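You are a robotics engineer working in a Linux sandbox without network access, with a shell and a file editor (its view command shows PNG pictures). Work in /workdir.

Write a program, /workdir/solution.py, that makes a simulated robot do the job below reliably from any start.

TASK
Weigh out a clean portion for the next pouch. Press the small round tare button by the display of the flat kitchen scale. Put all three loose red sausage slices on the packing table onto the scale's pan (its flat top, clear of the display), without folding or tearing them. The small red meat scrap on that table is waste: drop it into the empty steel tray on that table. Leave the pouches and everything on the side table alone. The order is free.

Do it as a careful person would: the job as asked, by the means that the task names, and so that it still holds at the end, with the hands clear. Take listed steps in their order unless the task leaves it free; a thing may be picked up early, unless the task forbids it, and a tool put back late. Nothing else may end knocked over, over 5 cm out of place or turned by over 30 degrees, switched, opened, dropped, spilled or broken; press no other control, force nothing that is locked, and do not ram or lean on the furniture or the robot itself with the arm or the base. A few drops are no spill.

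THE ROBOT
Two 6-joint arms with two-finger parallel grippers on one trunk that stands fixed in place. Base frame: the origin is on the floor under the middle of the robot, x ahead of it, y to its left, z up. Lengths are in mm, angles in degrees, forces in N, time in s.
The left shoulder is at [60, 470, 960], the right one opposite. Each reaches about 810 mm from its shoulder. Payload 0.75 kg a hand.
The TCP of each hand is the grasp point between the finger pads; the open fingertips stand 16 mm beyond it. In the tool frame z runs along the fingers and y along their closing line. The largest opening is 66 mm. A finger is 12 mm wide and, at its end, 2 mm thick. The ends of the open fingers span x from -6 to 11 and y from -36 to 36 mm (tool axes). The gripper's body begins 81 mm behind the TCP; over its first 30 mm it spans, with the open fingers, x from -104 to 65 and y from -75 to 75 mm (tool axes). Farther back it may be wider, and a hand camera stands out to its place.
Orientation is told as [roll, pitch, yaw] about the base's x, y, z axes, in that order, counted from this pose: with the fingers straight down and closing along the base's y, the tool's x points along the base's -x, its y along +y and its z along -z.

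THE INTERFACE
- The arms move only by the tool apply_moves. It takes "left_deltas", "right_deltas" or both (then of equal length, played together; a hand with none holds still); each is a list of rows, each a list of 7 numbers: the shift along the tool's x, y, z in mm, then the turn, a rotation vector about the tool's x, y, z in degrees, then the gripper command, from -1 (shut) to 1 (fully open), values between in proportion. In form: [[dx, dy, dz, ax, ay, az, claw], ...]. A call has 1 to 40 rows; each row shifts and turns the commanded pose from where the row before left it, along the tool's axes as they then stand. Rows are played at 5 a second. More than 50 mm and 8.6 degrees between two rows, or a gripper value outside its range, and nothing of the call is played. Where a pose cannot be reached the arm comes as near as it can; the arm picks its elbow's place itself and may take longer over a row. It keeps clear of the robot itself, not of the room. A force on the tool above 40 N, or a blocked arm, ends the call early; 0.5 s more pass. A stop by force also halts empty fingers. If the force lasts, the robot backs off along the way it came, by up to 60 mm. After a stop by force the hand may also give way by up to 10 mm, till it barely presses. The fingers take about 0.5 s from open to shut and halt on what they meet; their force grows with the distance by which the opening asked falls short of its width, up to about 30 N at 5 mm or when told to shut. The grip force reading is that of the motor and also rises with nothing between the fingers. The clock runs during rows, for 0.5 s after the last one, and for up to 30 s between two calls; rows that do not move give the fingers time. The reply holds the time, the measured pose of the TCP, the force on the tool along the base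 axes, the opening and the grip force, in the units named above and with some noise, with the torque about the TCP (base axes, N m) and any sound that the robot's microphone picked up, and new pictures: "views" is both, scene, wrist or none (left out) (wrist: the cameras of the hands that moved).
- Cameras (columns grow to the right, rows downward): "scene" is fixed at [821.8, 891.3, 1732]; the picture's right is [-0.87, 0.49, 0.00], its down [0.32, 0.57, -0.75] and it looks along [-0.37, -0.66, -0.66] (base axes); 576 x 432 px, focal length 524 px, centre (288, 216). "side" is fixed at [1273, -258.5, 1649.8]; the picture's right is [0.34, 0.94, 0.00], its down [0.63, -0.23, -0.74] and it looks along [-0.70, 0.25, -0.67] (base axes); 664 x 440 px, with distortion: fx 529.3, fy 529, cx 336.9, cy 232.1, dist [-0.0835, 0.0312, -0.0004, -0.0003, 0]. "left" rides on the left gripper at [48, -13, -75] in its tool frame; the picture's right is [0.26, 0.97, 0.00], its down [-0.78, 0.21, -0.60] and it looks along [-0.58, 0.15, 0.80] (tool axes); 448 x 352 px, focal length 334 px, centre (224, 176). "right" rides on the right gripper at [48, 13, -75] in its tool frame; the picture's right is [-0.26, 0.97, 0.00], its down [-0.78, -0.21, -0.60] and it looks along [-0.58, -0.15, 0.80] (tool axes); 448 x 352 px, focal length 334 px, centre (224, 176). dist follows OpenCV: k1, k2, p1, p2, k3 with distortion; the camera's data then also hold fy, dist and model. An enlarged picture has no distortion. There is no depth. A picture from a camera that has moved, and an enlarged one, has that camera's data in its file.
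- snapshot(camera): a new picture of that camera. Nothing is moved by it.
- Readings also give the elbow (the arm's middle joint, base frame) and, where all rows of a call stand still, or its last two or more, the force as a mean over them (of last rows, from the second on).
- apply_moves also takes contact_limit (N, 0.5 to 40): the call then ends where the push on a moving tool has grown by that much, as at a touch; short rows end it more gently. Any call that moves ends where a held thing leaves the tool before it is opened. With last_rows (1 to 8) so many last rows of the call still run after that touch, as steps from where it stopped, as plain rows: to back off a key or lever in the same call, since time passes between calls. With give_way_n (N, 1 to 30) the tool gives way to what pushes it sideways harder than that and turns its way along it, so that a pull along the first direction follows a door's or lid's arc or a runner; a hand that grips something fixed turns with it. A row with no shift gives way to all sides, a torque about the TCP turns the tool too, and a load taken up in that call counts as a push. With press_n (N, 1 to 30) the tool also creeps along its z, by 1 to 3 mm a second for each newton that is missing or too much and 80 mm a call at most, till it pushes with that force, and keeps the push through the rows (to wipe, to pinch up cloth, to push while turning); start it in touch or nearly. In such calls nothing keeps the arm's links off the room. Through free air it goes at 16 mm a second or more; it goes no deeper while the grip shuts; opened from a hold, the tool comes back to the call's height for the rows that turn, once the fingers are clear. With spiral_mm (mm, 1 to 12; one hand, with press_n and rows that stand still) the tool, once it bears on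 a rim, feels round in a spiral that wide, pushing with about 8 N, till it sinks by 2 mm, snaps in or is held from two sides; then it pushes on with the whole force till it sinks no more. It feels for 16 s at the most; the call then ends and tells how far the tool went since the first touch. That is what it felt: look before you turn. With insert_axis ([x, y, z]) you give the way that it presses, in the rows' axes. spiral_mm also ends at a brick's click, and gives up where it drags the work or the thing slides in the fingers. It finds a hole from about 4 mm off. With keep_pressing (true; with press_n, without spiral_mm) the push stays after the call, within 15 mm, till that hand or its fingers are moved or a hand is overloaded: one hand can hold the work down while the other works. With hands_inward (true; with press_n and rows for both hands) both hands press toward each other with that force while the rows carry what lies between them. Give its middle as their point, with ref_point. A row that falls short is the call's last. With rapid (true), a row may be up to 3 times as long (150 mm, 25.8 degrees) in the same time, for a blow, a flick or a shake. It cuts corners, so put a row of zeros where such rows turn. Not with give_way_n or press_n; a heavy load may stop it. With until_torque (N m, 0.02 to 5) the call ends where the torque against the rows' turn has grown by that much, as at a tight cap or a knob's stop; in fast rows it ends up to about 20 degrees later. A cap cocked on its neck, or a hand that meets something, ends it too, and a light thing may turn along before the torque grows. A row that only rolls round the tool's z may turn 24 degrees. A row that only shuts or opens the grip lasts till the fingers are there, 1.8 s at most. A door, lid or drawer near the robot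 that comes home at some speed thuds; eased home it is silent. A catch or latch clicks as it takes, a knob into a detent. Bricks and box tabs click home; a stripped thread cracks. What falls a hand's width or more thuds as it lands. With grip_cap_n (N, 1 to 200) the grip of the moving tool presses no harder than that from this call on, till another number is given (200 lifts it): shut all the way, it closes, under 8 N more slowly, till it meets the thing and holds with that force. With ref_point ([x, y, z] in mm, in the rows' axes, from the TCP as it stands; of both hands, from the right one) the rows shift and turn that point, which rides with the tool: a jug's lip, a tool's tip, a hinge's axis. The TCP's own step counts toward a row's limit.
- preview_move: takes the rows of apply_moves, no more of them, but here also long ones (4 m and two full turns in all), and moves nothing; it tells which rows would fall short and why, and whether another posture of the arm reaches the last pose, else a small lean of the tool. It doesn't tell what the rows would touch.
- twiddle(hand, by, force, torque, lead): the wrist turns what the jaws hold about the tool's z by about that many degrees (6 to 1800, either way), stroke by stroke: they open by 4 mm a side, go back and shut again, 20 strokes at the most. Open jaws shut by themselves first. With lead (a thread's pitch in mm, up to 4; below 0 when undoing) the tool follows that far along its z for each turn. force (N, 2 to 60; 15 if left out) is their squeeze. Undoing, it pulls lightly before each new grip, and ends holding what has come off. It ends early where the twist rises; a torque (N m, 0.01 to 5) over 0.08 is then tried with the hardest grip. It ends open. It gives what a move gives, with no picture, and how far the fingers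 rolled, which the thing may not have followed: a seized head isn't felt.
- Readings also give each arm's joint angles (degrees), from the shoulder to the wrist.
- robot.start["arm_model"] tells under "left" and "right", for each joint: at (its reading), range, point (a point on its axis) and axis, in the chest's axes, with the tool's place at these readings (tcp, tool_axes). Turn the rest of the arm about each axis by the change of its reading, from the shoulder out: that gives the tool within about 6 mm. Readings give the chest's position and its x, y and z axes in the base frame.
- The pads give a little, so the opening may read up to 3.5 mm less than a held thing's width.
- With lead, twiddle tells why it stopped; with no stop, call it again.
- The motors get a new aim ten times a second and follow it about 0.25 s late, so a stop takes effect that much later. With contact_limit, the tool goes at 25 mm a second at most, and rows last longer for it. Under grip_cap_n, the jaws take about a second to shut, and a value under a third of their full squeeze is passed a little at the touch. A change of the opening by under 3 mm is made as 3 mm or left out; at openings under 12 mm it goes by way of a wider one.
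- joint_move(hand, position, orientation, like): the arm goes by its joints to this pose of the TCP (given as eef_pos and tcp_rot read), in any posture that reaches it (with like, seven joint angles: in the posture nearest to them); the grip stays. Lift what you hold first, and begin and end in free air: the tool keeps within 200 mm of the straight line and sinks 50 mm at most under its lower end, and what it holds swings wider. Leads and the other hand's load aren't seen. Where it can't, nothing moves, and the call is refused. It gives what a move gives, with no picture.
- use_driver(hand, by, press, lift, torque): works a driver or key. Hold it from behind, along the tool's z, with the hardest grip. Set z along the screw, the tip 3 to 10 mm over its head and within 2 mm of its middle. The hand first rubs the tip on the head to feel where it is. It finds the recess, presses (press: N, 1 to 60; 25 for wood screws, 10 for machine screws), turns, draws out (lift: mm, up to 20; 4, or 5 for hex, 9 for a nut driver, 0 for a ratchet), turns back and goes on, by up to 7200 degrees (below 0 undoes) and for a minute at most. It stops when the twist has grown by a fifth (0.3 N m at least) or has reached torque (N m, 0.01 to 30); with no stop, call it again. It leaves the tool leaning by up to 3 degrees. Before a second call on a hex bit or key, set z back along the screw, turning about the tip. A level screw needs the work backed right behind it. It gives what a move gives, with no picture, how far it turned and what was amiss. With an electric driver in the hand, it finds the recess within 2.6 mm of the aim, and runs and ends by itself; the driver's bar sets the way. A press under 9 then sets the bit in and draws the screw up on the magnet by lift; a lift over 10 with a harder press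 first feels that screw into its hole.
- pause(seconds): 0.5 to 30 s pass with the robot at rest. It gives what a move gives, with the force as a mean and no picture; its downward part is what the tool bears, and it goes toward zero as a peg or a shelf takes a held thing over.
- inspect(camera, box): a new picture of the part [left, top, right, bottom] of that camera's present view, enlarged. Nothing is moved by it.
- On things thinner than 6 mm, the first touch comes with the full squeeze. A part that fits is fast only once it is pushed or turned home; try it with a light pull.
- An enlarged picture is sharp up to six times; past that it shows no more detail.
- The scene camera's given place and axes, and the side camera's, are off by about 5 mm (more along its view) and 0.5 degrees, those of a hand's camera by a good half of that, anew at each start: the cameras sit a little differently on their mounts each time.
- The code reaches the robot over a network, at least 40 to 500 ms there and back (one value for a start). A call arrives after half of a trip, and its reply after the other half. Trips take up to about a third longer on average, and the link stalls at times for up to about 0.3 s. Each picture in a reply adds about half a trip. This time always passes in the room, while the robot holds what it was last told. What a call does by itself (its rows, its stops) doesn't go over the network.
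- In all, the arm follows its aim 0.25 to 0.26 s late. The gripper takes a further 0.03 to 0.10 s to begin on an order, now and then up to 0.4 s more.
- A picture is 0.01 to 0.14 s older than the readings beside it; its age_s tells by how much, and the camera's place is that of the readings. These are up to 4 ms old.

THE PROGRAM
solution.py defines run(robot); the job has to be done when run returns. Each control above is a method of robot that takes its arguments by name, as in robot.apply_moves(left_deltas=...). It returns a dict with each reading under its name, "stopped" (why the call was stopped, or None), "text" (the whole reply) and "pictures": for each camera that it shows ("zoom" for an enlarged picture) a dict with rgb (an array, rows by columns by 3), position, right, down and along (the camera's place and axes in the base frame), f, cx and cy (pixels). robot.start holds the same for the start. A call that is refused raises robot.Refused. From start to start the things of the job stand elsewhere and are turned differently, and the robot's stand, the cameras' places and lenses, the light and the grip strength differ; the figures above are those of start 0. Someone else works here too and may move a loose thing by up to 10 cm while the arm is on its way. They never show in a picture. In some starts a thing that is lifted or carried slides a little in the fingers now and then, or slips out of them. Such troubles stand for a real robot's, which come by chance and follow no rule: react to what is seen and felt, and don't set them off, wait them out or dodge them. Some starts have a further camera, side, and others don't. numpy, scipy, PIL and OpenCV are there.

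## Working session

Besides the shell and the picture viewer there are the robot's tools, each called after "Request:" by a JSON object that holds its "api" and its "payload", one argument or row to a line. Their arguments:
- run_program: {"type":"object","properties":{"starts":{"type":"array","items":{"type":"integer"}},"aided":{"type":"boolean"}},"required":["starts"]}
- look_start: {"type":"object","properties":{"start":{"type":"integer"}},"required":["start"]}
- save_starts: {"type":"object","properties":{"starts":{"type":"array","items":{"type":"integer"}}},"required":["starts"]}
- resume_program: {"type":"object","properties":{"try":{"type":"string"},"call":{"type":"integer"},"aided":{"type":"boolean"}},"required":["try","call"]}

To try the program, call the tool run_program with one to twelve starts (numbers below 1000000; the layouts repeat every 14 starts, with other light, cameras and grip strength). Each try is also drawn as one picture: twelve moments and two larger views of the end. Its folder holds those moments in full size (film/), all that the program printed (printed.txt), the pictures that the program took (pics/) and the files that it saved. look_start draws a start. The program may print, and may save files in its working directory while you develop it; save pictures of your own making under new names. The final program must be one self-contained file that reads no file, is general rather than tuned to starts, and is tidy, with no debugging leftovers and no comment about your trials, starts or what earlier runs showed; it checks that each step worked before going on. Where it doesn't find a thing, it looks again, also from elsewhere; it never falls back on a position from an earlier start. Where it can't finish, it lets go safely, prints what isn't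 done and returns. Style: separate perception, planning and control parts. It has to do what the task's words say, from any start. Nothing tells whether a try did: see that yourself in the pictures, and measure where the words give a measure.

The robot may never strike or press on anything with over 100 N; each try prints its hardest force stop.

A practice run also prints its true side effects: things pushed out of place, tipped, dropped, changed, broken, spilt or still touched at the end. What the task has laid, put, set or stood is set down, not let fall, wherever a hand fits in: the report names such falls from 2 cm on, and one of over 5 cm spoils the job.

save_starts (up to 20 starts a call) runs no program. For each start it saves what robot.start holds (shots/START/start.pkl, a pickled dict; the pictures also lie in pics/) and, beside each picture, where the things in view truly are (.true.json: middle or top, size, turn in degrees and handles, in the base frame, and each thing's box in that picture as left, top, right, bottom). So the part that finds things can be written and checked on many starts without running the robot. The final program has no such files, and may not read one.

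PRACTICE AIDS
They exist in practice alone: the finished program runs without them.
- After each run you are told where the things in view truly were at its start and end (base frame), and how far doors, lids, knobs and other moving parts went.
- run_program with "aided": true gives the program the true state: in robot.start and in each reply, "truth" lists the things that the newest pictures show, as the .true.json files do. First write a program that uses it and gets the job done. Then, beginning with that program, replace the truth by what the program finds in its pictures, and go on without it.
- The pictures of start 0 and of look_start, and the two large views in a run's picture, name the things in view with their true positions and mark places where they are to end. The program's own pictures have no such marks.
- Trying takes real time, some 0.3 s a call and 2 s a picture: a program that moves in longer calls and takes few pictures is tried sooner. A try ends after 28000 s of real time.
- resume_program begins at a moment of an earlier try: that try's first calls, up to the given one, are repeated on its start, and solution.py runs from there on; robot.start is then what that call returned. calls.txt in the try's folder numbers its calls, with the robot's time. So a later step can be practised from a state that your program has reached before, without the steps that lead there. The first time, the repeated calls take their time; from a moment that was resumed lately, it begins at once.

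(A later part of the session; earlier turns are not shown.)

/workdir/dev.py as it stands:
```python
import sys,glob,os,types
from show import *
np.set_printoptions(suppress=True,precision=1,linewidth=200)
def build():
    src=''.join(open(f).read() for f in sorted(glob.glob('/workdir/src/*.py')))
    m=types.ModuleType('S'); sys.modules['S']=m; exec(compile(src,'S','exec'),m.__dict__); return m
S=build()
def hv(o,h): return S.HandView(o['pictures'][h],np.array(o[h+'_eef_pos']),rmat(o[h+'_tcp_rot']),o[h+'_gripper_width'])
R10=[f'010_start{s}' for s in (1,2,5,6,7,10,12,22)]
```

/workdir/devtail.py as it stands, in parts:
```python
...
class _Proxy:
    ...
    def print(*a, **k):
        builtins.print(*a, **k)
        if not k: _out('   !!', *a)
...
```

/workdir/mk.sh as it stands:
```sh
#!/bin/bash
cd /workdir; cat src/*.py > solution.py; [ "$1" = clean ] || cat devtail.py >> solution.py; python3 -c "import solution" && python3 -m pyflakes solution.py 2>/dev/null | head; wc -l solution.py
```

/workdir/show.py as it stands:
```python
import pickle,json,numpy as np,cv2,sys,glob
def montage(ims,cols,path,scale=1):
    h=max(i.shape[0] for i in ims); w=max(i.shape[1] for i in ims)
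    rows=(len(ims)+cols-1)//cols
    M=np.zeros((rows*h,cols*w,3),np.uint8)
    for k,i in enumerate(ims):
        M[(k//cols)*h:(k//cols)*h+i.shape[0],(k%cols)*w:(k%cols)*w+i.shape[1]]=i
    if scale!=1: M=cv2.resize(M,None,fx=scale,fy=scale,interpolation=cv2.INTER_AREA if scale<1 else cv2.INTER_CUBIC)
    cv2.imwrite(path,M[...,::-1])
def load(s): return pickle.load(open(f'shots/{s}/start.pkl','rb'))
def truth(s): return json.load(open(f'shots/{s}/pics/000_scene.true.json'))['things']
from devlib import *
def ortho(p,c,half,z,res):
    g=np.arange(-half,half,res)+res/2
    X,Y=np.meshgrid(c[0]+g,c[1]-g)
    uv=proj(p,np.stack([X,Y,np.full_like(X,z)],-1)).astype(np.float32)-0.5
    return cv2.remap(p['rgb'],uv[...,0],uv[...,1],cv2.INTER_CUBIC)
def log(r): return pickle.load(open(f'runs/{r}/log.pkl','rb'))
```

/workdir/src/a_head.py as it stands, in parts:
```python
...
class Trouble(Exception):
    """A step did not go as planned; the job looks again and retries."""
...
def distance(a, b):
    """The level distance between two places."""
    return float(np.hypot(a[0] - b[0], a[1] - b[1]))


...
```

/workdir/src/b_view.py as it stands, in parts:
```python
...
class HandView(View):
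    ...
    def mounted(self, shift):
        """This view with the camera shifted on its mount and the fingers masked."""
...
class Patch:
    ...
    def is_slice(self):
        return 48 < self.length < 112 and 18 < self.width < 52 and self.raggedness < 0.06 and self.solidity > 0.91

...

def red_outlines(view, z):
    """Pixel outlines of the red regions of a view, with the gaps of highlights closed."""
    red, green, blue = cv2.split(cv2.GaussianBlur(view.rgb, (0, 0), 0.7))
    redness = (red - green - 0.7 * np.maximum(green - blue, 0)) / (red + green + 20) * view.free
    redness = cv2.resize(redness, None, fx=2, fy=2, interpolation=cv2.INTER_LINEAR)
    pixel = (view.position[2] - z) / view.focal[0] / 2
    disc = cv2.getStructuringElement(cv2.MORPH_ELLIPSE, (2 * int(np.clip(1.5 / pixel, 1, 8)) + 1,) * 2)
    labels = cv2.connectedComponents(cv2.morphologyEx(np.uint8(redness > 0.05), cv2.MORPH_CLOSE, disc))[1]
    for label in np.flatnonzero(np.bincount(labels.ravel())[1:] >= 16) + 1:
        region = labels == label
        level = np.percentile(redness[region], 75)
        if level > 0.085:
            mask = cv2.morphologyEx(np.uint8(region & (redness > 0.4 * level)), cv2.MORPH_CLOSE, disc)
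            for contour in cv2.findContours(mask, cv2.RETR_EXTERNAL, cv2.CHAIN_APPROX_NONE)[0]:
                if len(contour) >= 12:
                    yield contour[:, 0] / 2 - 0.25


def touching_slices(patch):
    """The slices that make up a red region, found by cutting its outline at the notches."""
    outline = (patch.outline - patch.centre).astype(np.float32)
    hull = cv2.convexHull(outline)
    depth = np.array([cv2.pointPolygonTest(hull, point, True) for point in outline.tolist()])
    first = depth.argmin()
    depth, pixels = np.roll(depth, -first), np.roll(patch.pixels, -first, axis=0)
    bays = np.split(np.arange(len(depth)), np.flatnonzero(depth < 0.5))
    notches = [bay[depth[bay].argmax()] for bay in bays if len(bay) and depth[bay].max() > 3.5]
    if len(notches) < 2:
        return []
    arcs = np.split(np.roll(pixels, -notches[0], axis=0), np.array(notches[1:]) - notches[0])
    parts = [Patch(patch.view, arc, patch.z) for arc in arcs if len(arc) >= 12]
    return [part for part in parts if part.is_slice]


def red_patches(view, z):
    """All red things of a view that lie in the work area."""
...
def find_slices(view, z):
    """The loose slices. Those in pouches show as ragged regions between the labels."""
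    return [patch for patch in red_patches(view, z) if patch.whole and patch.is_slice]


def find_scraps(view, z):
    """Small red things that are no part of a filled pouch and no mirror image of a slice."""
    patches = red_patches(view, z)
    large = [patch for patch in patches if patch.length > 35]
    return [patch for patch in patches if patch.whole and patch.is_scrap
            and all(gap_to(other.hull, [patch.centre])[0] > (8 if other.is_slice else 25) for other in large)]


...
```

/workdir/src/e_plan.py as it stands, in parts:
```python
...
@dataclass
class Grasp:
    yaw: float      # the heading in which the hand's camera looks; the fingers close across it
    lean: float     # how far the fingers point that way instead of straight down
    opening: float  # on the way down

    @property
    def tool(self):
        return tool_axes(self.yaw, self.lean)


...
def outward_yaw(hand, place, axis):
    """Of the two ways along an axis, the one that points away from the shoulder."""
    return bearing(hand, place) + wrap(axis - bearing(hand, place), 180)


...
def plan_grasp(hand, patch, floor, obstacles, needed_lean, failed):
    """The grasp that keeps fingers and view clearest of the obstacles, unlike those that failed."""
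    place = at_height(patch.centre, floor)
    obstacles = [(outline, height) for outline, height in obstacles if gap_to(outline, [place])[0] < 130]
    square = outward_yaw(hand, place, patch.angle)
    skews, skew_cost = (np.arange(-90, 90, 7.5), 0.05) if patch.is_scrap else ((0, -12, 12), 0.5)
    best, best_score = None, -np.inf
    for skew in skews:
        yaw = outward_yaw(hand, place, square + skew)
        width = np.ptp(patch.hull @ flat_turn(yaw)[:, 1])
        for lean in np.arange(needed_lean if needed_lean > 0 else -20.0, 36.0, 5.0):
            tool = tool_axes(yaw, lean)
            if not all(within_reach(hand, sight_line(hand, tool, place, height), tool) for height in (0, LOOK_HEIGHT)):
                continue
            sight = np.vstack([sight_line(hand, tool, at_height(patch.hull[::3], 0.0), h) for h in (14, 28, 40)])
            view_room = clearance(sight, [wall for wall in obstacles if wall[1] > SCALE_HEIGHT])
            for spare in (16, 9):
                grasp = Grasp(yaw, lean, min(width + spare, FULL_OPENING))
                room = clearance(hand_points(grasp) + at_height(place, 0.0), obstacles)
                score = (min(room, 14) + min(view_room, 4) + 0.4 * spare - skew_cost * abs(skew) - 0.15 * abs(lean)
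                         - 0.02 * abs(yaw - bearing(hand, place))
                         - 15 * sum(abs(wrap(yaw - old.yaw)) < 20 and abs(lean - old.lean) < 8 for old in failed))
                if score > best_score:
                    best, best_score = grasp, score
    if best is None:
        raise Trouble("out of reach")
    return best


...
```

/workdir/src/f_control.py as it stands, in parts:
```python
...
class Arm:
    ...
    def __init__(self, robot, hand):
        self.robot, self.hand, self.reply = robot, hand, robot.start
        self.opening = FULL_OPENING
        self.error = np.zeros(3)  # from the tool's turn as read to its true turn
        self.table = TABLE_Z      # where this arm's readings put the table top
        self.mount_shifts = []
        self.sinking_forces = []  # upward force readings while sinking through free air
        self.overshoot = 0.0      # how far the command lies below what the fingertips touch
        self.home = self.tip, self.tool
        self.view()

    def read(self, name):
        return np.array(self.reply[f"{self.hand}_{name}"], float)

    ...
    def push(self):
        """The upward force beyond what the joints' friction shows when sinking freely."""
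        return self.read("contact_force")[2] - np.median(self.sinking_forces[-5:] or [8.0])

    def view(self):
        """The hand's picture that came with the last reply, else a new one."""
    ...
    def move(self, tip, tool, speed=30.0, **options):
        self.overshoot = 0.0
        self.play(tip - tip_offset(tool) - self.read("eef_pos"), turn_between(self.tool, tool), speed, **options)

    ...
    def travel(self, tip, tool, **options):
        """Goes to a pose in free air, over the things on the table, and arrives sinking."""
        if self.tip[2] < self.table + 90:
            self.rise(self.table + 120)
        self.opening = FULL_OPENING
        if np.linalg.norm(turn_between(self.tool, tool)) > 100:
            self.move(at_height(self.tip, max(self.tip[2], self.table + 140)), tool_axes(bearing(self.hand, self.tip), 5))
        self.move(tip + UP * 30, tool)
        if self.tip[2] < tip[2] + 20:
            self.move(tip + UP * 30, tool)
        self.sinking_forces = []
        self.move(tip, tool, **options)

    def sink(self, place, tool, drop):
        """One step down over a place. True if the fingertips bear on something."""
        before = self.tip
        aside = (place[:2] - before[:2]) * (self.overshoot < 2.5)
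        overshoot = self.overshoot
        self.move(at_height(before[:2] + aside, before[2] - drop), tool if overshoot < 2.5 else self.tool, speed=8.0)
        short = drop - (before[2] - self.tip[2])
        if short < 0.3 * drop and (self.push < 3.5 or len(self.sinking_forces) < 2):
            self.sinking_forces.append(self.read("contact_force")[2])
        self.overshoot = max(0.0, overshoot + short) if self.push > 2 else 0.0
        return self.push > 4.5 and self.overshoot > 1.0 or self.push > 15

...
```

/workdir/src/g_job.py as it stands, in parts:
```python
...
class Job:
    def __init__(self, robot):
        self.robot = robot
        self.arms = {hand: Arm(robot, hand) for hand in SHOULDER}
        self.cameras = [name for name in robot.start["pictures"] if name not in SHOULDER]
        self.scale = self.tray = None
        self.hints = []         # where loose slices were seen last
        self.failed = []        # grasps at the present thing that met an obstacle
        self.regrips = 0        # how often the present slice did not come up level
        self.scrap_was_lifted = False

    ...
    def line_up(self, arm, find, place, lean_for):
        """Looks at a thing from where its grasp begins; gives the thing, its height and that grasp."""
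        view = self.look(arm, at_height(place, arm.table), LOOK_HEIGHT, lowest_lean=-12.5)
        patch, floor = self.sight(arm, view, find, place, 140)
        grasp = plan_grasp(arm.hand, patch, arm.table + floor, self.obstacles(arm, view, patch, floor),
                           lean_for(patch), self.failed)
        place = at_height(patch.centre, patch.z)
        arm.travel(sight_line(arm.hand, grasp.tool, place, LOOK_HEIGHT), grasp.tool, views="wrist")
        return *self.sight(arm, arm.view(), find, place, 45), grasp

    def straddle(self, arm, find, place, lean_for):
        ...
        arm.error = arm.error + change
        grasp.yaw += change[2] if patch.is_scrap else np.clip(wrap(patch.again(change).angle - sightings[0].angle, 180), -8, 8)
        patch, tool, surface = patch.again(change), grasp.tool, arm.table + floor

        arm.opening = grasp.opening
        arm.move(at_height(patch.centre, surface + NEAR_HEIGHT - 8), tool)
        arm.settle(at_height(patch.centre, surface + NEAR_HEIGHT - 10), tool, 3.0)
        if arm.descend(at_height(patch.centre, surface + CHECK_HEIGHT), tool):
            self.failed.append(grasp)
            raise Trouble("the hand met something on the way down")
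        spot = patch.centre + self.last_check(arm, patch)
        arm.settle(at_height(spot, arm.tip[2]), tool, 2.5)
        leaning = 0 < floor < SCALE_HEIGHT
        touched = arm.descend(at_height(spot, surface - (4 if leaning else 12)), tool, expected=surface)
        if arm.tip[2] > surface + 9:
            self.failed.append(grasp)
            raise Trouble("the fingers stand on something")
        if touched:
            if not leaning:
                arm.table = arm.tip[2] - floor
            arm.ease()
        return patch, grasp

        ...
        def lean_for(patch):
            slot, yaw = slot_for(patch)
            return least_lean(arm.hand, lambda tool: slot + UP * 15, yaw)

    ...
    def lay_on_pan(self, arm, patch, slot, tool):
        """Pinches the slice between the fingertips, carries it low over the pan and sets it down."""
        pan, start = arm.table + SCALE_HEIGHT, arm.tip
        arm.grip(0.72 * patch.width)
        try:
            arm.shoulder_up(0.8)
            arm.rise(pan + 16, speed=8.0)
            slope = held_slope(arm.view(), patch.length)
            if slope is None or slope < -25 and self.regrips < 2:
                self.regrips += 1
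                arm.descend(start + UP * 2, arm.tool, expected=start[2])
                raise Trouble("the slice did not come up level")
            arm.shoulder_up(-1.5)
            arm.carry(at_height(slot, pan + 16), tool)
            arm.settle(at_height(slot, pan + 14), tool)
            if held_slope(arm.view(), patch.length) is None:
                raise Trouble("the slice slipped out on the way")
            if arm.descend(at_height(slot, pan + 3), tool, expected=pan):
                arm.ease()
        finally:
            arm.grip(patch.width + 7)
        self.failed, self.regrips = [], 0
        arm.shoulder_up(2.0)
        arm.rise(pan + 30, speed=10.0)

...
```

View /workdir/v/a.png

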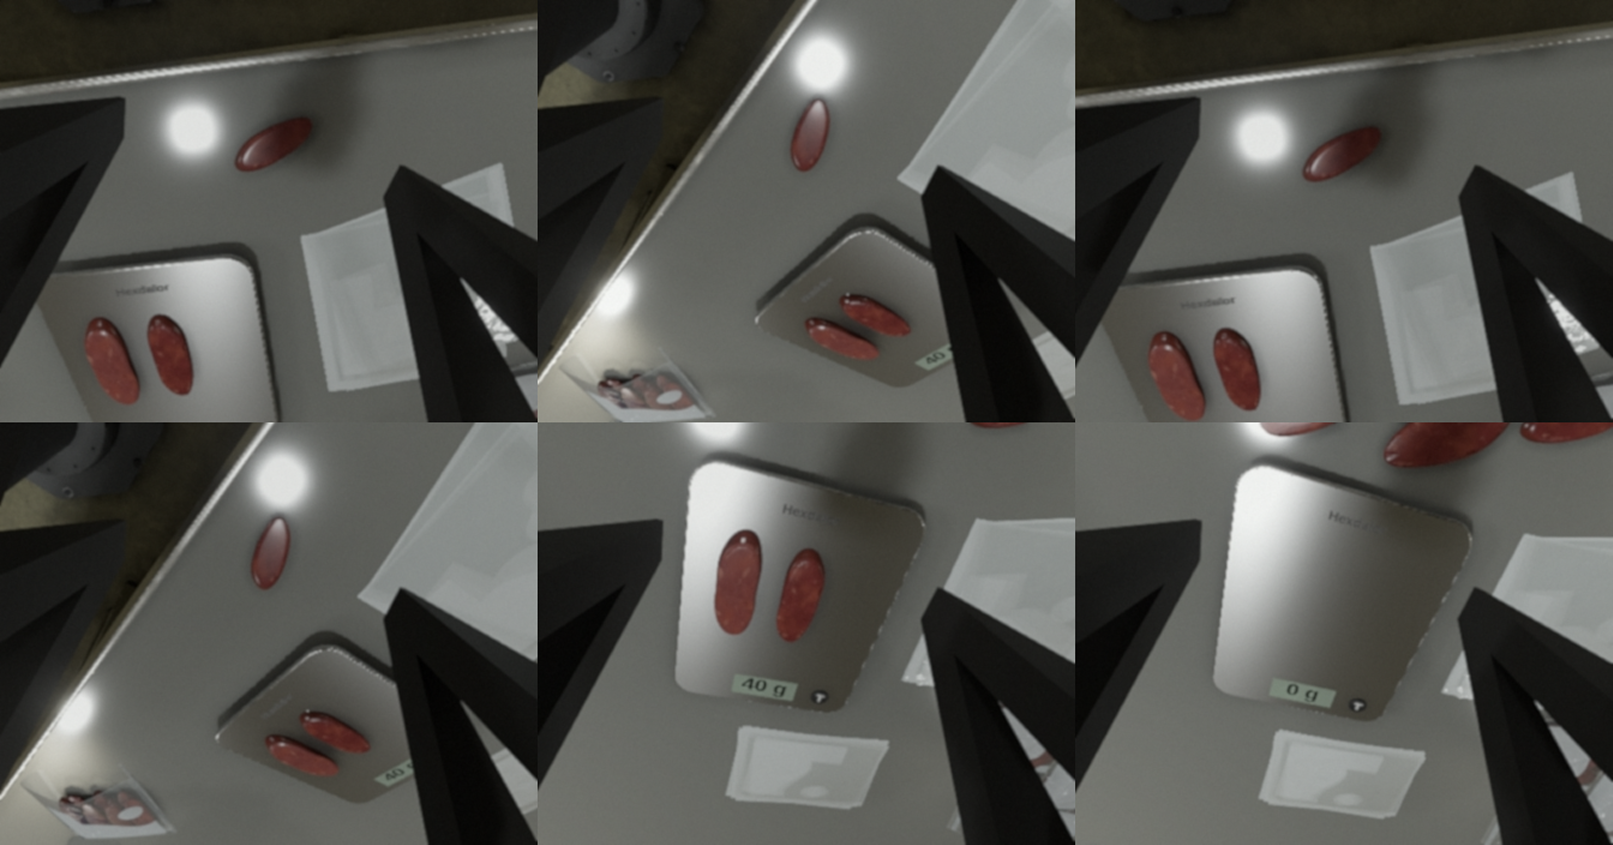

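```bash
cd /workdir && cat > t.py <<'E'
from dev import *
L=log('012_start0')
ims=[]
for i,c in ((134,(228,112)),(140,(226,108)),(132,(228,120))):
    v=hv(L[i][2],'left').mounted(np.zeros(3))
    rgb=cv2.GaussianBlur(v.rgb,(0,0),0.7)
    r,g,b=cv2.split(rgb)
    red=(r-g-0.7*np.maximum(g-b,0))/(r+g+20)
    rl,gl,bl=cv2.split((rgb/255)**2.2)
    lin=(rl-gl-0.7*np.maximum(gl-bl,0))
    dif=(r-g-0.7*np.maximum(g-b,0))
    def crop(a): 
        a=a[c[1]-50:c[1]+50,c[0]-50:c[0]+50]
        a=np.clip(a,0,255).astype(np.uint8)
        if a.ndim==2: a=cv2.applyColorMap(a,cv2.COLORMAP_JET)[...,::-1]
        return cv2.resize(a,None,fx=3,fy=3,interpolation=cv2.INTER_NEAREST)
    ims+=[crop(v.rgb),crop(red*600+30),crop(dif*4+30),crop(lin*2500+30)]
    if i==134:
        for y in range(76,146,4): print(y,rgb[y,232-(y-80)//7].round(),lin[y,232-(y-80)//7].round(3))
montage(ims,4,'v/a.png')
E
python3 t.py
```

```text
76 [183. 183. 192.] 0.001
80 [125. 124. 130.] 0.005
84 [122. 111. 116.] 0.038
88 [166. 157. 165.] 0.047
92 [160. 147. 155.] 0.057
96 [138. 121. 128.] 0.063
100 [120. 103. 107.] 0.056
104 [111.  90.  94.] 0.057
108 [104.  81.  85.] 0.059
112 [102.  77.  79.] 0.063
116 [96. 70. 73.] 0.058
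120 [93. 65. 67.] 0.059
124 [91. 61. 63.] 0.061
128 [91. 58. 59.] 0.065
132 [87. 52. 53.] 0.063
136 [86. 45. 45.] 0.068
140 [77. 41. 38.] 0.052
144 [89. 83. 83.] 0.012
```

View /workdir/v/a.png

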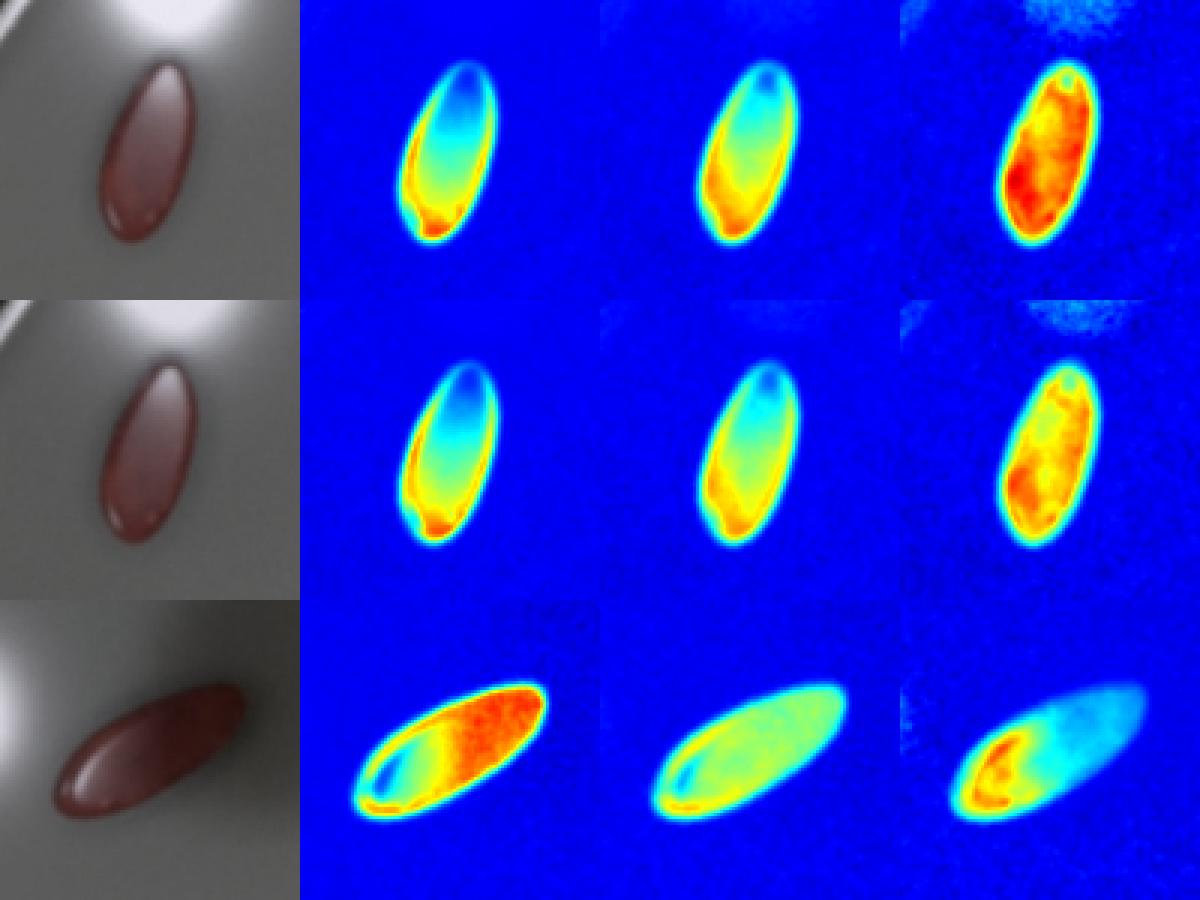

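```bash
cd /workdir && cp -r src src_v1 && python3 - <<'E'
s=open('src/b_view.py').read()
old=s[s.index('def red_outlines'):s.index('def touching_slices')]
new='''def redness(view):
    """Two measures of red at twice the picture's size: one that holds in shadow, one that holds in glare."""
    rgb = cv2.GaussianBlur(view.rgb, (0, 0), 0.7)
    red, green, blue = cv2.split(rgb)
    in_shadow = (red - green - 0.7 * np.maximum(green - blue, 0)) / (red + green + 20)
    red, green, blue = cv2.split((rgb / 255) ** 2.2)
    in_glare = red - 1.04 * green - 0.7 * np.maximum(green - blue, 0)
    return [cv2.resize(measure * view.free, None, fx=2, fy=2) for measure in (in_shadow, in_glare)]


def red_outlines(view, z):
    """Pixel outlines of the red regions of a view, with the gaps of highlights closed."""
    in_shadow, in_glare = redness(view)
    pixel = (view.position[2] - z) / view.focal[0] / 2
    disc = cv2.getStructuringElement(cv2.MORPH_ELLIPSE, (2 * int(np.clip(1.5 / pixel, 1, 8)) + 1,) * 2)
    reddish = np.uint8((in_shadow > 0.05) | (in_glare > 0.02))
    labels = cv2.connectedComponents(cv2.morphologyEx(reddish, cv2.MORPH_CLOSE, disc))[1]
    for label in np.unique(labels[in_shadow > 0.085]):
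        region = labels == label
        shadow_level, glare_level = (np.percentile(measure[region], 75) for measure in (in_shadow, in_glare))
        if shadow_level > 0.07:
            red = (in_shadow > 0.45 * shadow_level) | (in_glare > max(0.45 * glare_level, 0.015))
            mask = cv2.morphologyEx(np.uint8(region & red), cv2.MORPH_CLOSE, disc)
            for contour in cv2.findContours(mask, cv2.RETR_EXTERNAL, cv2.CHAIN_APPROX_NONE)[0]:
                if len(contour) >= 12:
                    yield contour[:, 0] / 2 - 0.25


'''
s=s.replace(old,new)
open('src/b_view.py','w').write(s)
E
cat > t_red.py <<'E'
from dev import *
import os
def build_dir(d):
    src=''.join(open(f).read() for f in sorted(glob.glob(d+'/*.py')))
    m=types.ModuleType('S0'); sys.modules['S0']=m; exec(compile(src,'S0','exec'),m.__dict__); return m
S0=build_dir('/workdir/src_v1')
rows=[]
for r in sorted(os.listdir('runs')):
    if not os.path.exists(f'runs/{r}/log.pkl'): continue
    L=log(r)
    for i,e in enumerate(L):
        o=e[-1] if isinstance(e,(tuple,list)) else e
        if not isinstance(o,dict): continue
        for h in ('left','right'):
            if h in o.get('pictures',{}) and h+'_eef_pos' in o and 850+60<o[h+'_eef_pos'][2]<1120 and o[h+'_gripper_width']>60:
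                v=hv(o,h).mounted(np.zeros(3))
                a=[p for p in S0.red_patches(v,853.5) if p.whole]; b=[p for p in S.red_patches(v,853.5) if p.whole]
                ka=sorted((p.is_slice,p.is_scrap) for p in a if p.is_slice or p.is_scrap); kb=sorted((p.is_slice,p.is_scrap) for p in b if p.is_slice or p.is_scrap)
                for p in b:
                    q=min(a,key=lambda q:S.distance(p.centre,q.centre),default=None)
                    if p.is_slice and q is not None and q.is_slice: rows.append([S.distance(p.centre,q.centre),p.length-q.length,p.width-q.width,p.raggedness-q.raggedness,p.solidity-q.solidity])
                if ka!=kb: print(r,i,h,len(S0.find_slices(v,853.5)),len(S.find_slices(v,853.5)),len(S0.find_scraps(v,852.5)),len(S.find_scraps(v,852.5)))
rows=np.array(rows); np.set_printoptions(precision=3); print(len(rows)); print(np.percentile(rows,[0,5,50,95,100],axis=0))
E
time python3 t_red.py
```

```text
004_start0 3 left 0 1 0 0
004_start1 0 left 0 0 1 1
004_start1 3 left 1 2 0 0
004_start1 7 left 0 1 0 0
004_start1 19 left 2 3 0 0
008_start13 48 right 0 0 1 0
008_start13 49 right 0 0 1 0
008_start13 50 right 0 0 1 0
008_start13 51 right 0 0 1 0
010_start1 0 left 0 0 1 1
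010_start10 0 left 0 0 1 0
010_start12 16 left 0 0 0 0
010_start5 16 left 0 0 0 0
012_start0 74 left 3 2 0 0
012_start0 88 left 3 2 0 0
012_start0 134 left 1 2 0 0
012_start0 140 left 1 2 0 0
012_start0 146 left 1 2 0 0
012_start0 152 left 1 2 0 0
012_start0 158 left 1 2 0 0
012_start0 164 left 1 3 0 0
012_start0 170 left 1 2 0 0
012_start0 176 left 1 2 0 0
012_start0 182 left 1 2 0 0
012_start0 188 left 1 2 0 0
012_start0 194 left 1 2 0 0
012_start0 202 right 0 0 1 1
012_start0 204 right 0 0 1 2
149
[[ 0.018 -0.742 -0.719 -0.016 -0.005]
 [ 0.045 -0.54  -0.642 -0.002 -0.003]
 [ 0.315  0.07  -0.015  0.001 -0.001]
 [ 1.281  1.111  0.97   0.008  0.01 ]
 [ 1.819  5.885  1.118  0.011  0.067]]
real	0m11.876s
user	0m11.111s
sys	0m2.197s
```

```bash
cd /workdir && cat >> dev.py <<'E'
def ent(r,i):
    e=log(r)[i]; return e[-1] if isinstance(e,(tuple,list)) else e
def view_at(L,i,h=None):
    """hand view of call i, taking readings from the last call that has them"""
    o=L[i][-1] if isinstance(L[i],(tuple,list)) else L[i]
    h=h or [k for k in o['pictures'] if k in ('left','right')][0]
    j=i
    while h+'_eef_pos' not in (L[j][-1] if isinstance(L[j],(tuple,list)) else L[j]): j-=1
    q=dict(L[j][-1] if isinstance(L[j],(tuple,list)) else L[j]); q['pictures']=o['pictures']
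    return hv(q,h).mounted(np.zeros(3))
def draw(v,z=853.5,label=''):
    im=np.clip(v.rgb*1.3,0,255).astype(np.uint8).copy()
    for p in S.red_patches(v,z):
        c=(0,255,0) if p.is_slice and p.whole else (0,255,255) if p.is_scrap and p.whole else (255,255,0)
        cv2.polylines(im,[np.int32(p.pixels*8)],True,c,1,cv2.LINE_AA,3)
    cv2.putText(im,label,(4,14),0,0.5,(255,255,0),1)
    return im
E
cat > t.py <<'E'
from dev import *
ims=[]
for r,i,h in [('008_start13',48,'right'),('008_start13',50,'right'),('012_start0',74,'left'),('012_start0',134,'left'),('012_start0',164,'left'),('012_start0',204,'right'),('010_start10',0,'left'),('004_start1',19,'left')]:
    v=view_at(log(r),i,h); ims.append(draw(v,label=f'{r} {i}'))
    if i in (48,74):
        for p in S.red_patches(v,853.5): print(i,p.centre,p.length,p.width,p.whole,p.raggedness,p.solidity)
montage(ims,4,'v/a.png',1)
E
python3 t.py
```

```text
48 [469.1  18.9] 35.99081946261719 21.38535869671395 False 0.09025034169159081 0.9552937803153256
74 [367.1 341.1] 60.86453741851449 24.5600378175259 True 0.017453613680403168 0.984812386022425
74 [398.2 268.7] 86.83056763470464 33.73666064900618 True 0.02747906612118657 0.9867089343381608
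74 [557.9 179. ] 112.24279508708955 36.92482687872097 True 0.049379790681480955 0.9831194304316905
```

View /workdir/v/a.png

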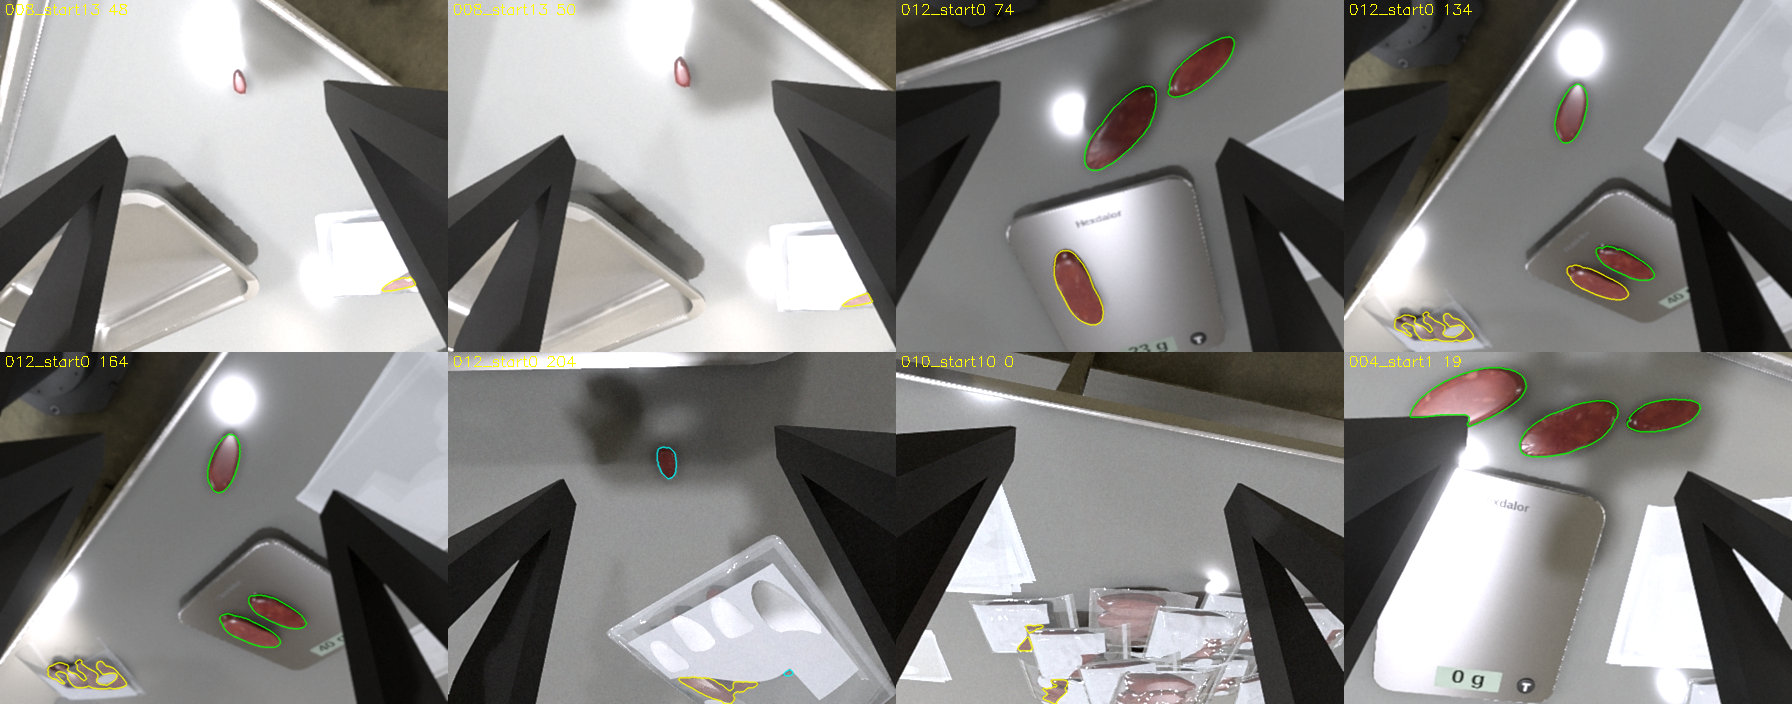

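```bash
cd /workdir && cat > t.py <<'E'
from dev import *
v=view_at(log('008_start13'),48,'right')
a,b=S.redness(v)
np.set_printoptions(precision=2,linewidth=250)
print(a[130:192:3,462:496:2]); print(b[130:192:3,462:496:2])
reddish=np.uint8((a>0.05)|(b>0.02)); n,l=cv2.connectedComponents(reddish); print((l==l[180,480]).sum())
for s in range(14):
    T=truth(s)
    sc=[t for t in T if 'scrap' in t['name']]
    ps=[t for t in T if 'part-filled' in t['name']]
    if sc and ps: print(s,sc[0]['centre'],round(min(S.distance(sc[0]['centre'],p['centre']) for p in ps)),[t['centre'] for t in T if t['name']=='steel tray'])
E
python3 t.py
```

```text
[[ 0.02  0.02  0.01  0.01  0.01  0.01  0.01  0.01  0.01  0.01  0.    0.    0.    0.    0.    0.    0.  ]
 [ 0.02  0.01  0.01  0.01  0.01  0.01  0.01  0.01  0.01  0.    0.    0.    0.    0.    0.    0.    0.  ]
 [ 0.01  0.01  0.01  0.01  0.01  0.02  0.01  0.01  0.01  0.01  0.    0.    0.    0.    0.    0.    0.  ]
 [ 0.01  0.01  0.01  0.01  0.02  0.03  0.03  0.03  0.02  0.02  0.01  0.    0.    0.    0.    0.    0.  ]
 [ 0.01  0.01  0.01  0.02  0.04  0.06  0.07  0.07  0.06  0.04  0.02  0.01  0.01  0.    0.    0.    0.  ]
 [ 0.01  0.01  0.03  0.05  0.07  0.07  0.07  0.08  0.09  0.09  0.06  0.03  0.02  0.01  0.    0.    0.  ]
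 [ 0.01  0.02  0.04  0.08  0.09  0.07  0.06  0.07  0.1   0.12  0.1   0.06  0.03  0.01  0.    0.    0.  ]
 [ 0.01  0.02  0.06  0.09  0.09  0.07  0.05  0.06  0.09  0.12  0.13  0.1   0.06  0.03  0.01  0.    0.  ]
 [ 0.01  0.03  0.06  0.1   0.1   0.07  0.05  0.05  0.06  0.09  0.12  0.13  0.1   0.05  0.02  0.01  0.  ]
 [ 0.01  0.03  0.07  0.11  0.1   0.07  0.05  0.05  0.06  0.07  0.1   0.13  0.13  0.09  0.04  0.02  0.01]
 [ 0.01  0.03  0.07  0.11  0.1   0.08  0.06  0.06  0.06  0.08  0.1   0.13  0.14  0.12  0.07  0.03  0.01]
 [ 0.01  0.03  0.07  0.11  0.11  0.09  0.07  0.07  0.07  0.08  0.09  0.12  0.14  0.14  0.09  0.04  0.01]
 [ 0.01  0.03  0.07  0.12  0.12  0.1   0.08  0.08  0.07  0.08  0.09  0.11  0.13  0.14  0.11  0.06  0.02]
 [ 0.01  0.03  0.07  0.12  0.13  0.12  0.1   0.08  0.08  0.08  0.09  0.1   0.13  0.15  0.13  0.08  0.03]
 [ 0.01  0.02  0.06  0.11  0.14  0.13  0.11  0.09  0.09  0.09  0.09  0.11  0.13  0.15  0.14  0.09  0.04]
 [ 0.    0.02  0.05  0.1   0.15  0.15  0.13  0.11  0.1   0.1   0.11  0.12  0.14  0.15  0.14  0.08  0.04]
 [ 0.    0.01  0.03  0.08  0.14  0.16  0.15  0.14  0.13  0.12  0.13  0.14  0.16  0.17  0.13  0.07  0.03]
 [ 0.    0.    0.02  0.04  0.09  0.13  0.15  0.16  0.16  0.16  0.16  0.18  0.19  0.18  0.13  0.06  0.02]
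 [-0.    0.    0.    0.01  0.03  0.06  0.09  0.12  0.15  0.17  0.18  0.18  0.18  0.15  0.1   0.05  0.02]
 [ 0.    0.    0.    0.    0.01  0.02  0.03  0.05  0.07  0.09  0.1   0.09  0.08  0.07  0.04  0.02  0.01]
 [-0.   -0.   -0.   -0.   -0.    0.    0.    0.01  0.02  0.02  0.02  0.02  0.02  0.01  0.01  0.01  0.  ]]
[[ 0.03  0.03  0.03  0.03  0.03  0.03  0.02  0.01  0.   -0.01 -0.02 -0.02 -0.02 -0.02 -0.02 -0.02 -0.01]
 [ 0.03  0.03  0.03  0.03  0.03  0.03  0.02  0.   -0.01 -0.02 -0.02 -0.02 -0.02 -0.02 -0.02 -0.02 -0.01]
 [ 0.03  0.03  0.03  0.03  0.03  0.03  0.02  0.01  0.   -0.01 -0.02 -0.02 -0.02 -0.02 -0.02 -0.02 -0.01]
 [ 0.02  0.01  0.02  0.02  0.03  0.04  0.03  0.03  0.02  0.01 -0.   -0.01 -0.02 -0.02 -0.02 -0.02 -0.01]
 [-0.   -0.    0.02  0.04  0.05  0.05  0.05  0.05  0.04  0.03  0.02  0.01 -0.01 -0.01 -0.01 -0.01 -0.01]
 [-0.01  0.01  0.04  0.06  0.07  0.08  0.09  0.08  0.06  0.05  0.04  0.03  0.01 -0.   -0.01 -0.01 -0.01]
 [ 0.    0.03  0.06  0.08  0.09  0.12  0.12  0.11  0.09  0.07  0.06  0.05  0.03  0.01 -0.01 -0.01 -0.01]
 [ 0.    0.04  0.08  0.09  0.11  0.13  0.13  0.13  0.11  0.1   0.08  0.07  0.05  0.02  0.   -0.01 -0.01]
 [ 0.    0.05  0.09  0.11  0.13  0.15  0.14  0.13  0.13  0.13  0.12  0.09  0.07  0.04  0.02 -0.   -0.01]
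 [ 0.01  0.05  0.09  0.12  0.14  0.16  0.14  0.13  0.14  0.15  0.15  0.13  0.09  0.06  0.04  0.01 -0.  ]
 [ 0.    0.05  0.1   0.13  0.16  0.17  0.15  0.14  0.15  0.16  0.17  0.16  0.12  0.09  0.05  0.02  0.  ]
 [-0.    0.05  0.1   0.13  0.17  0.18  0.17  0.16  0.16  0.17  0.18  0.17  0.14  0.11  0.07  0.04  0.01]
 [-0.    0.04  0.1   0.14  0.17  0.19  0.19  0.18  0.17  0.17  0.18  0.18  0.16  0.12  0.09  0.05  0.02]
 [-0.    0.04  0.09  0.13  0.17  0.2   0.21  0.2   0.18  0.18  0.18  0.19  0.17  0.14  0.1   0.06  0.03]
 [-0.01  0.03  0.09  0.13  0.16  0.2   0.22  0.21  0.2   0.19  0.19  0.19  0.18  0.15  0.11  0.07  0.03]
 [-0.01  0.02  0.07  0.12  0.16  0.19  0.22  0.22  0.22  0.21  0.21  0.21  0.2   0.16  0.12  0.08  0.04]
 [-0.01  0.01  0.05  0.1   0.14  0.18  0.21  0.23  0.23  0.23  0.22  0.22  0.2   0.16  0.12  0.08  0.03]
 [-0.02 -0.01  0.02  0.06  0.1   0.14  0.17  0.2   0.21  0.22  0.22  0.21  0.18  0.15  0.11  0.07  0.02]
 [-0.02 -0.02 -0.01  0.01  0.05  0.09  0.12  0.14  0.15  0.16  0.17  0.16  0.15  0.12  0.09  0.05  0.01]
 [-0.02 -0.02 -0.02 -0.01 -0.    0.02  0.04  0.07  0.09  0.1   0.11  0.11  0.1   0.08  0.05  0.02 -0.  ]
 [-0.02 -0.02 -0.02 -0.02 -0.02 -0.01 -0.01  0.    0.02  0.02  0.03  0.02  0.02  0.01  0.   -0.01 -0.01]]
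8175
0 [492.0, -213.0, 852.0] 134 [[586.0, -343.0, 870.0]]
1 [322.0, -227.0, 852.0] 183 [[491.0, -261.0, 870.0]]
2 [324.0, -162.0, 852.0] 126 [[520.0, -280.0, 870.0]]
3 [468.0, -301.0, 852.0] 202 [[628.0, -223.0, 870.0]]
4 [374.0, -228.0, 852.0] 169 [[578.0, -247.0, 870.0]]
5 [348.0, -263.0, 852.0] 209 [[537.0, -242.0, 870.0]]
6 [338.0, -146.0, 852.0] 105 [[654.0, -248.0, 870.0]]
7 [409.0, -196.0, 852.0] 135 [[584.0, -239.0, 870.0]]
8 [334.0, -157.0, 852.0] 116 [[617.0, -242.0, 870.0]]
9 [378.0, -177.0, 852.0] 118 [[592.0, -256.0, 870.0]]
10 [379.0, -289.0, 852.0] 229 [[540.0, -225.0, 870.0]]
11 [367.0, -269.0, 852.0] 178 [[640.0, -307.0, 870.0]]
12 [343.0, -333.0, 852.0] 229 [[608.0, -311.0, 870.0]]
13 [358.0, -261.0, 852.0] 204 [[613.0, -256.0, 870.0]]
```

```bash
cd /workdir && python3 - <<'E'
s=open('src/b_view.py').read()
s=s.replace("in_glare = red - 1.04 * green - 0.7 * np.maximum(green - blue, 0)\n","in_glare = (red - 1.03 * green - 0.7 * np.maximum(green - blue, 0)) * (in_shadow > 0.02)\n")
s=s.replace("""        shadow_level, glare_level = (np.percentile(measure[region], 75) for measure in (in_shadow, in_glare))
        if shadow_level > 0.07:""","""        core = region & (in_shadow > 0.05)
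        shadow_level, glare_level = np.percentile(in_shadow[core], 75), np.percentile(in_glare[core], 75)
        if shadow_level > 0.085:""")
s=s.replace("48 < self.length < 112","48 < self.length < 120").replace("(8 if other.is_slice else 25)","(8 if other.is_slice else 45)")
open('src/b_view.py','w').write(s)
E
python3 t_red.py; cat t_fixed.py; python3 t_fixed.py 2>&1 | tail -40
```

```text
003_start0 0 left 0 0 1 0
004_start0 0 left 0 0 1 0
004_start0 3 left 0 1 0 0
004_start1 3 left 1 2 0 0
004_start1 6 left 1 2 0 0
004_start1 7 left 0 1 0 0
004_start1 19 left 2 3 0 0
008_start0 0 left 0 0 1 0
008_start11 0 left 0 0 0 0
009_start11 0 left 0 0 0 0
010_start10 0 left 0 0 1 0
011_start0 0 left 0 0 1 0
012_start0 0 left 0 0 1 0
012_start0 76 left 1 2 1 1
012_start0 90 left 1 2 1 1
012_start0 132 left 2 3 0 0
012_start0 134 left 1 3 0 0
012_start0 140 left 1 3 0 0
012_start0 144 left 2 3 0 0
012_start0 146 left 1 3 0 0
012_start0 150 left 2 3 0 0
012_start0 152 left 1 3 0 0
012_start0 156 left 2 3 0 0
012_start0 158 left 1 3 0 0
012_start0 162 left 2 3 0 0
012_start0 164 left 1 3 0 0
012_start0 168 left 2 3 0 0
012_start0 170 left 1 3 0 0
012_start0 174 left 2 3 0 0
012_start0 176 left 1 3 0 0
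012_start0 180 left 2 3 0 0
012_start0 182 left 1 3 0 0
012_start0 186 left 2 3 0 0
012_start0 188 left 1 3 0 0
012_start0 194 left 1 3 0 0
012_start0 202 right 0 0 1 1
151
[[ 0.023 -0.743 -0.719 -0.016 -0.005]
 [ 0.048 -0.505 -0.641 -0.003 -0.003]
 [ 0.333  0.07  -0.008  0.001 -0.001]
 [ 1.334  1.193  1.077  0.009  0.01 ]
 [ 1.833  5.886  1.19   0.011  0.066]]
from dev import *
def tr(s):
    T=sum([json.load(open(f))['things'] for f in glob.glob(f'shots/{s}/pics/*.true.json')],[])
    return lambda n:[t for t in T if t['name']==n]
N=0;QS=[];Q=[];E=[]
for s in sorted(int(d) for d in os.listdir('shots')):
    st=load(s); g=tr(s); pan=np.array(g('kitchen scale pan')[0]['top']); off=pan[:2]-[527,230]
    for cam in('scene','side'):
        if cam not in st['pictures']: continue
        v=S.View(st['pictures'][cam]); N+=1
        sc,qs=S.find_scale(v,868); QS.append(qs); ty,q=S.find_tray(v,890,sc);  sl=S.find_slices(v,853.5); sp=S.find_scraps(v,852.5); T=g('steel tray')[0]; m=[]
        if sc is None: m.append('no scale')
        elif S.distance(sc.origin,pan[:2]+[18,0])>30 or abs(S.wrap(sc.angle))>7: m.append(f'scale {sc.origin} {qs:.2f}')
        e=ty.origin[:2]-T['centre'][:2]; Q.append(q); E.append(np.hypot(*e))
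        if np.hypot(*e)>28 or abs(S.wrap(ty.angle-T['yaw'],180))>5: m.append(f'tray {e} {q:.2f}')
        if len(sl)!=3: m.append(f'{len(sl)} slices')
        f=[p.centre for p in sp if not g('sausage scrap') or S.distance(p.centre,g('sausage scrap')[0]['centre'])>35]
        if f: m.append(f'false scrap {f}')
        if m: print(s,cam,*m)
print(N,np.percentile(np.array(Q)*100,[0,5,50]),np.percentile(E,[50,90,100]))
print(np.sort(QS)[:12]*100)
2 side 2 slices
10 scene 2 slices
10 side no scale
12 scene tray [-0.9 35.7] 0.92
13 scene tray [ 23.1 -16.2] 0.97
14 scene 2 slices
31 side 2 slices
68 [79.2 87.9 96.4] [ 9.4 17.4 35.7]
[ 0.  51.6 56.9 60.8 62.8 64.3 64.4 65.9 66.5 67.7 67.8 67.9]
```

```bash
cd /workdir && python3 - <<'E'
def sub(f,*pairs):
    s=open(f).read()
    for a,b in pairs:
        assert s.count(a)==1,(a,s.count(a))
        s=s.replace(a,b)
    open(f,'w').write(s)
sub('src/f_control.py',
 ("np.median(self.sinking_forces[-5:] or [8.0])","max(self.sinking_forces[-5:] + [6.0])"),
 ("""        self.sinking_forces = []
        self.move(tip, tool, **options)
""","""        self.move(tip, tool, **options)
        self.sinking_forces = [self.read("contact_force")[2]]
"""),
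 ("if short < 0.3 * drop and (self.push < 3.5 or len(self.sinking_forces) < 2):","if short < 0.3 * drop and self.push < 3.5:"))
sub('src/e_plan.py',
 ("class Grasp:\n","class Grasp:\n    place: np.ndarray\n"),
 ("Grasp(yaw, lean, min(width","Grasp(place, yaw, lean, min(width"),
 ("    square = outward_yaw(hand, place, patch.angle)\n","    failed = [grasp for grasp in failed if distance(grasp.place, place) < 20]\n    square = outward_yaw(hand, place, patch.angle)\n"))
sub('src/g_job.py',
 ("self.failed = []        # grasps at the present thing that met an obstacle","self.tried = []         # the grasps so far; one that failed is not tried again in the same way"),
 ("lean_for(patch), self.failed)\n","lean_for(patch), self.tried)\n        self.tried.append(grasp)\n"),
 ("""            self.failed.append(grasp)
            raise Trouble("the hand met""","""            raise Trouble("the hand met"""),
 ("""            self.failed.append(grasp)
            raise Trouble("the fingers stand""","""            raise Trouble("the fingers stand"""),
 ("self.failed, self.regrips = [], 0","self.regrips = 0"))
E
cat > sub.py <<'E'
def sub(f,*pairs):
    f='/workdir/src/'+f
    s=open(f).read()
    for a,b in pairs:
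        assert s.count(a)==1,(a,s.count(a))
        s=s.replace(a,b)
    open(f,'w').write(s)
E
./mk.sh
```

```text
1300 solution.py
```

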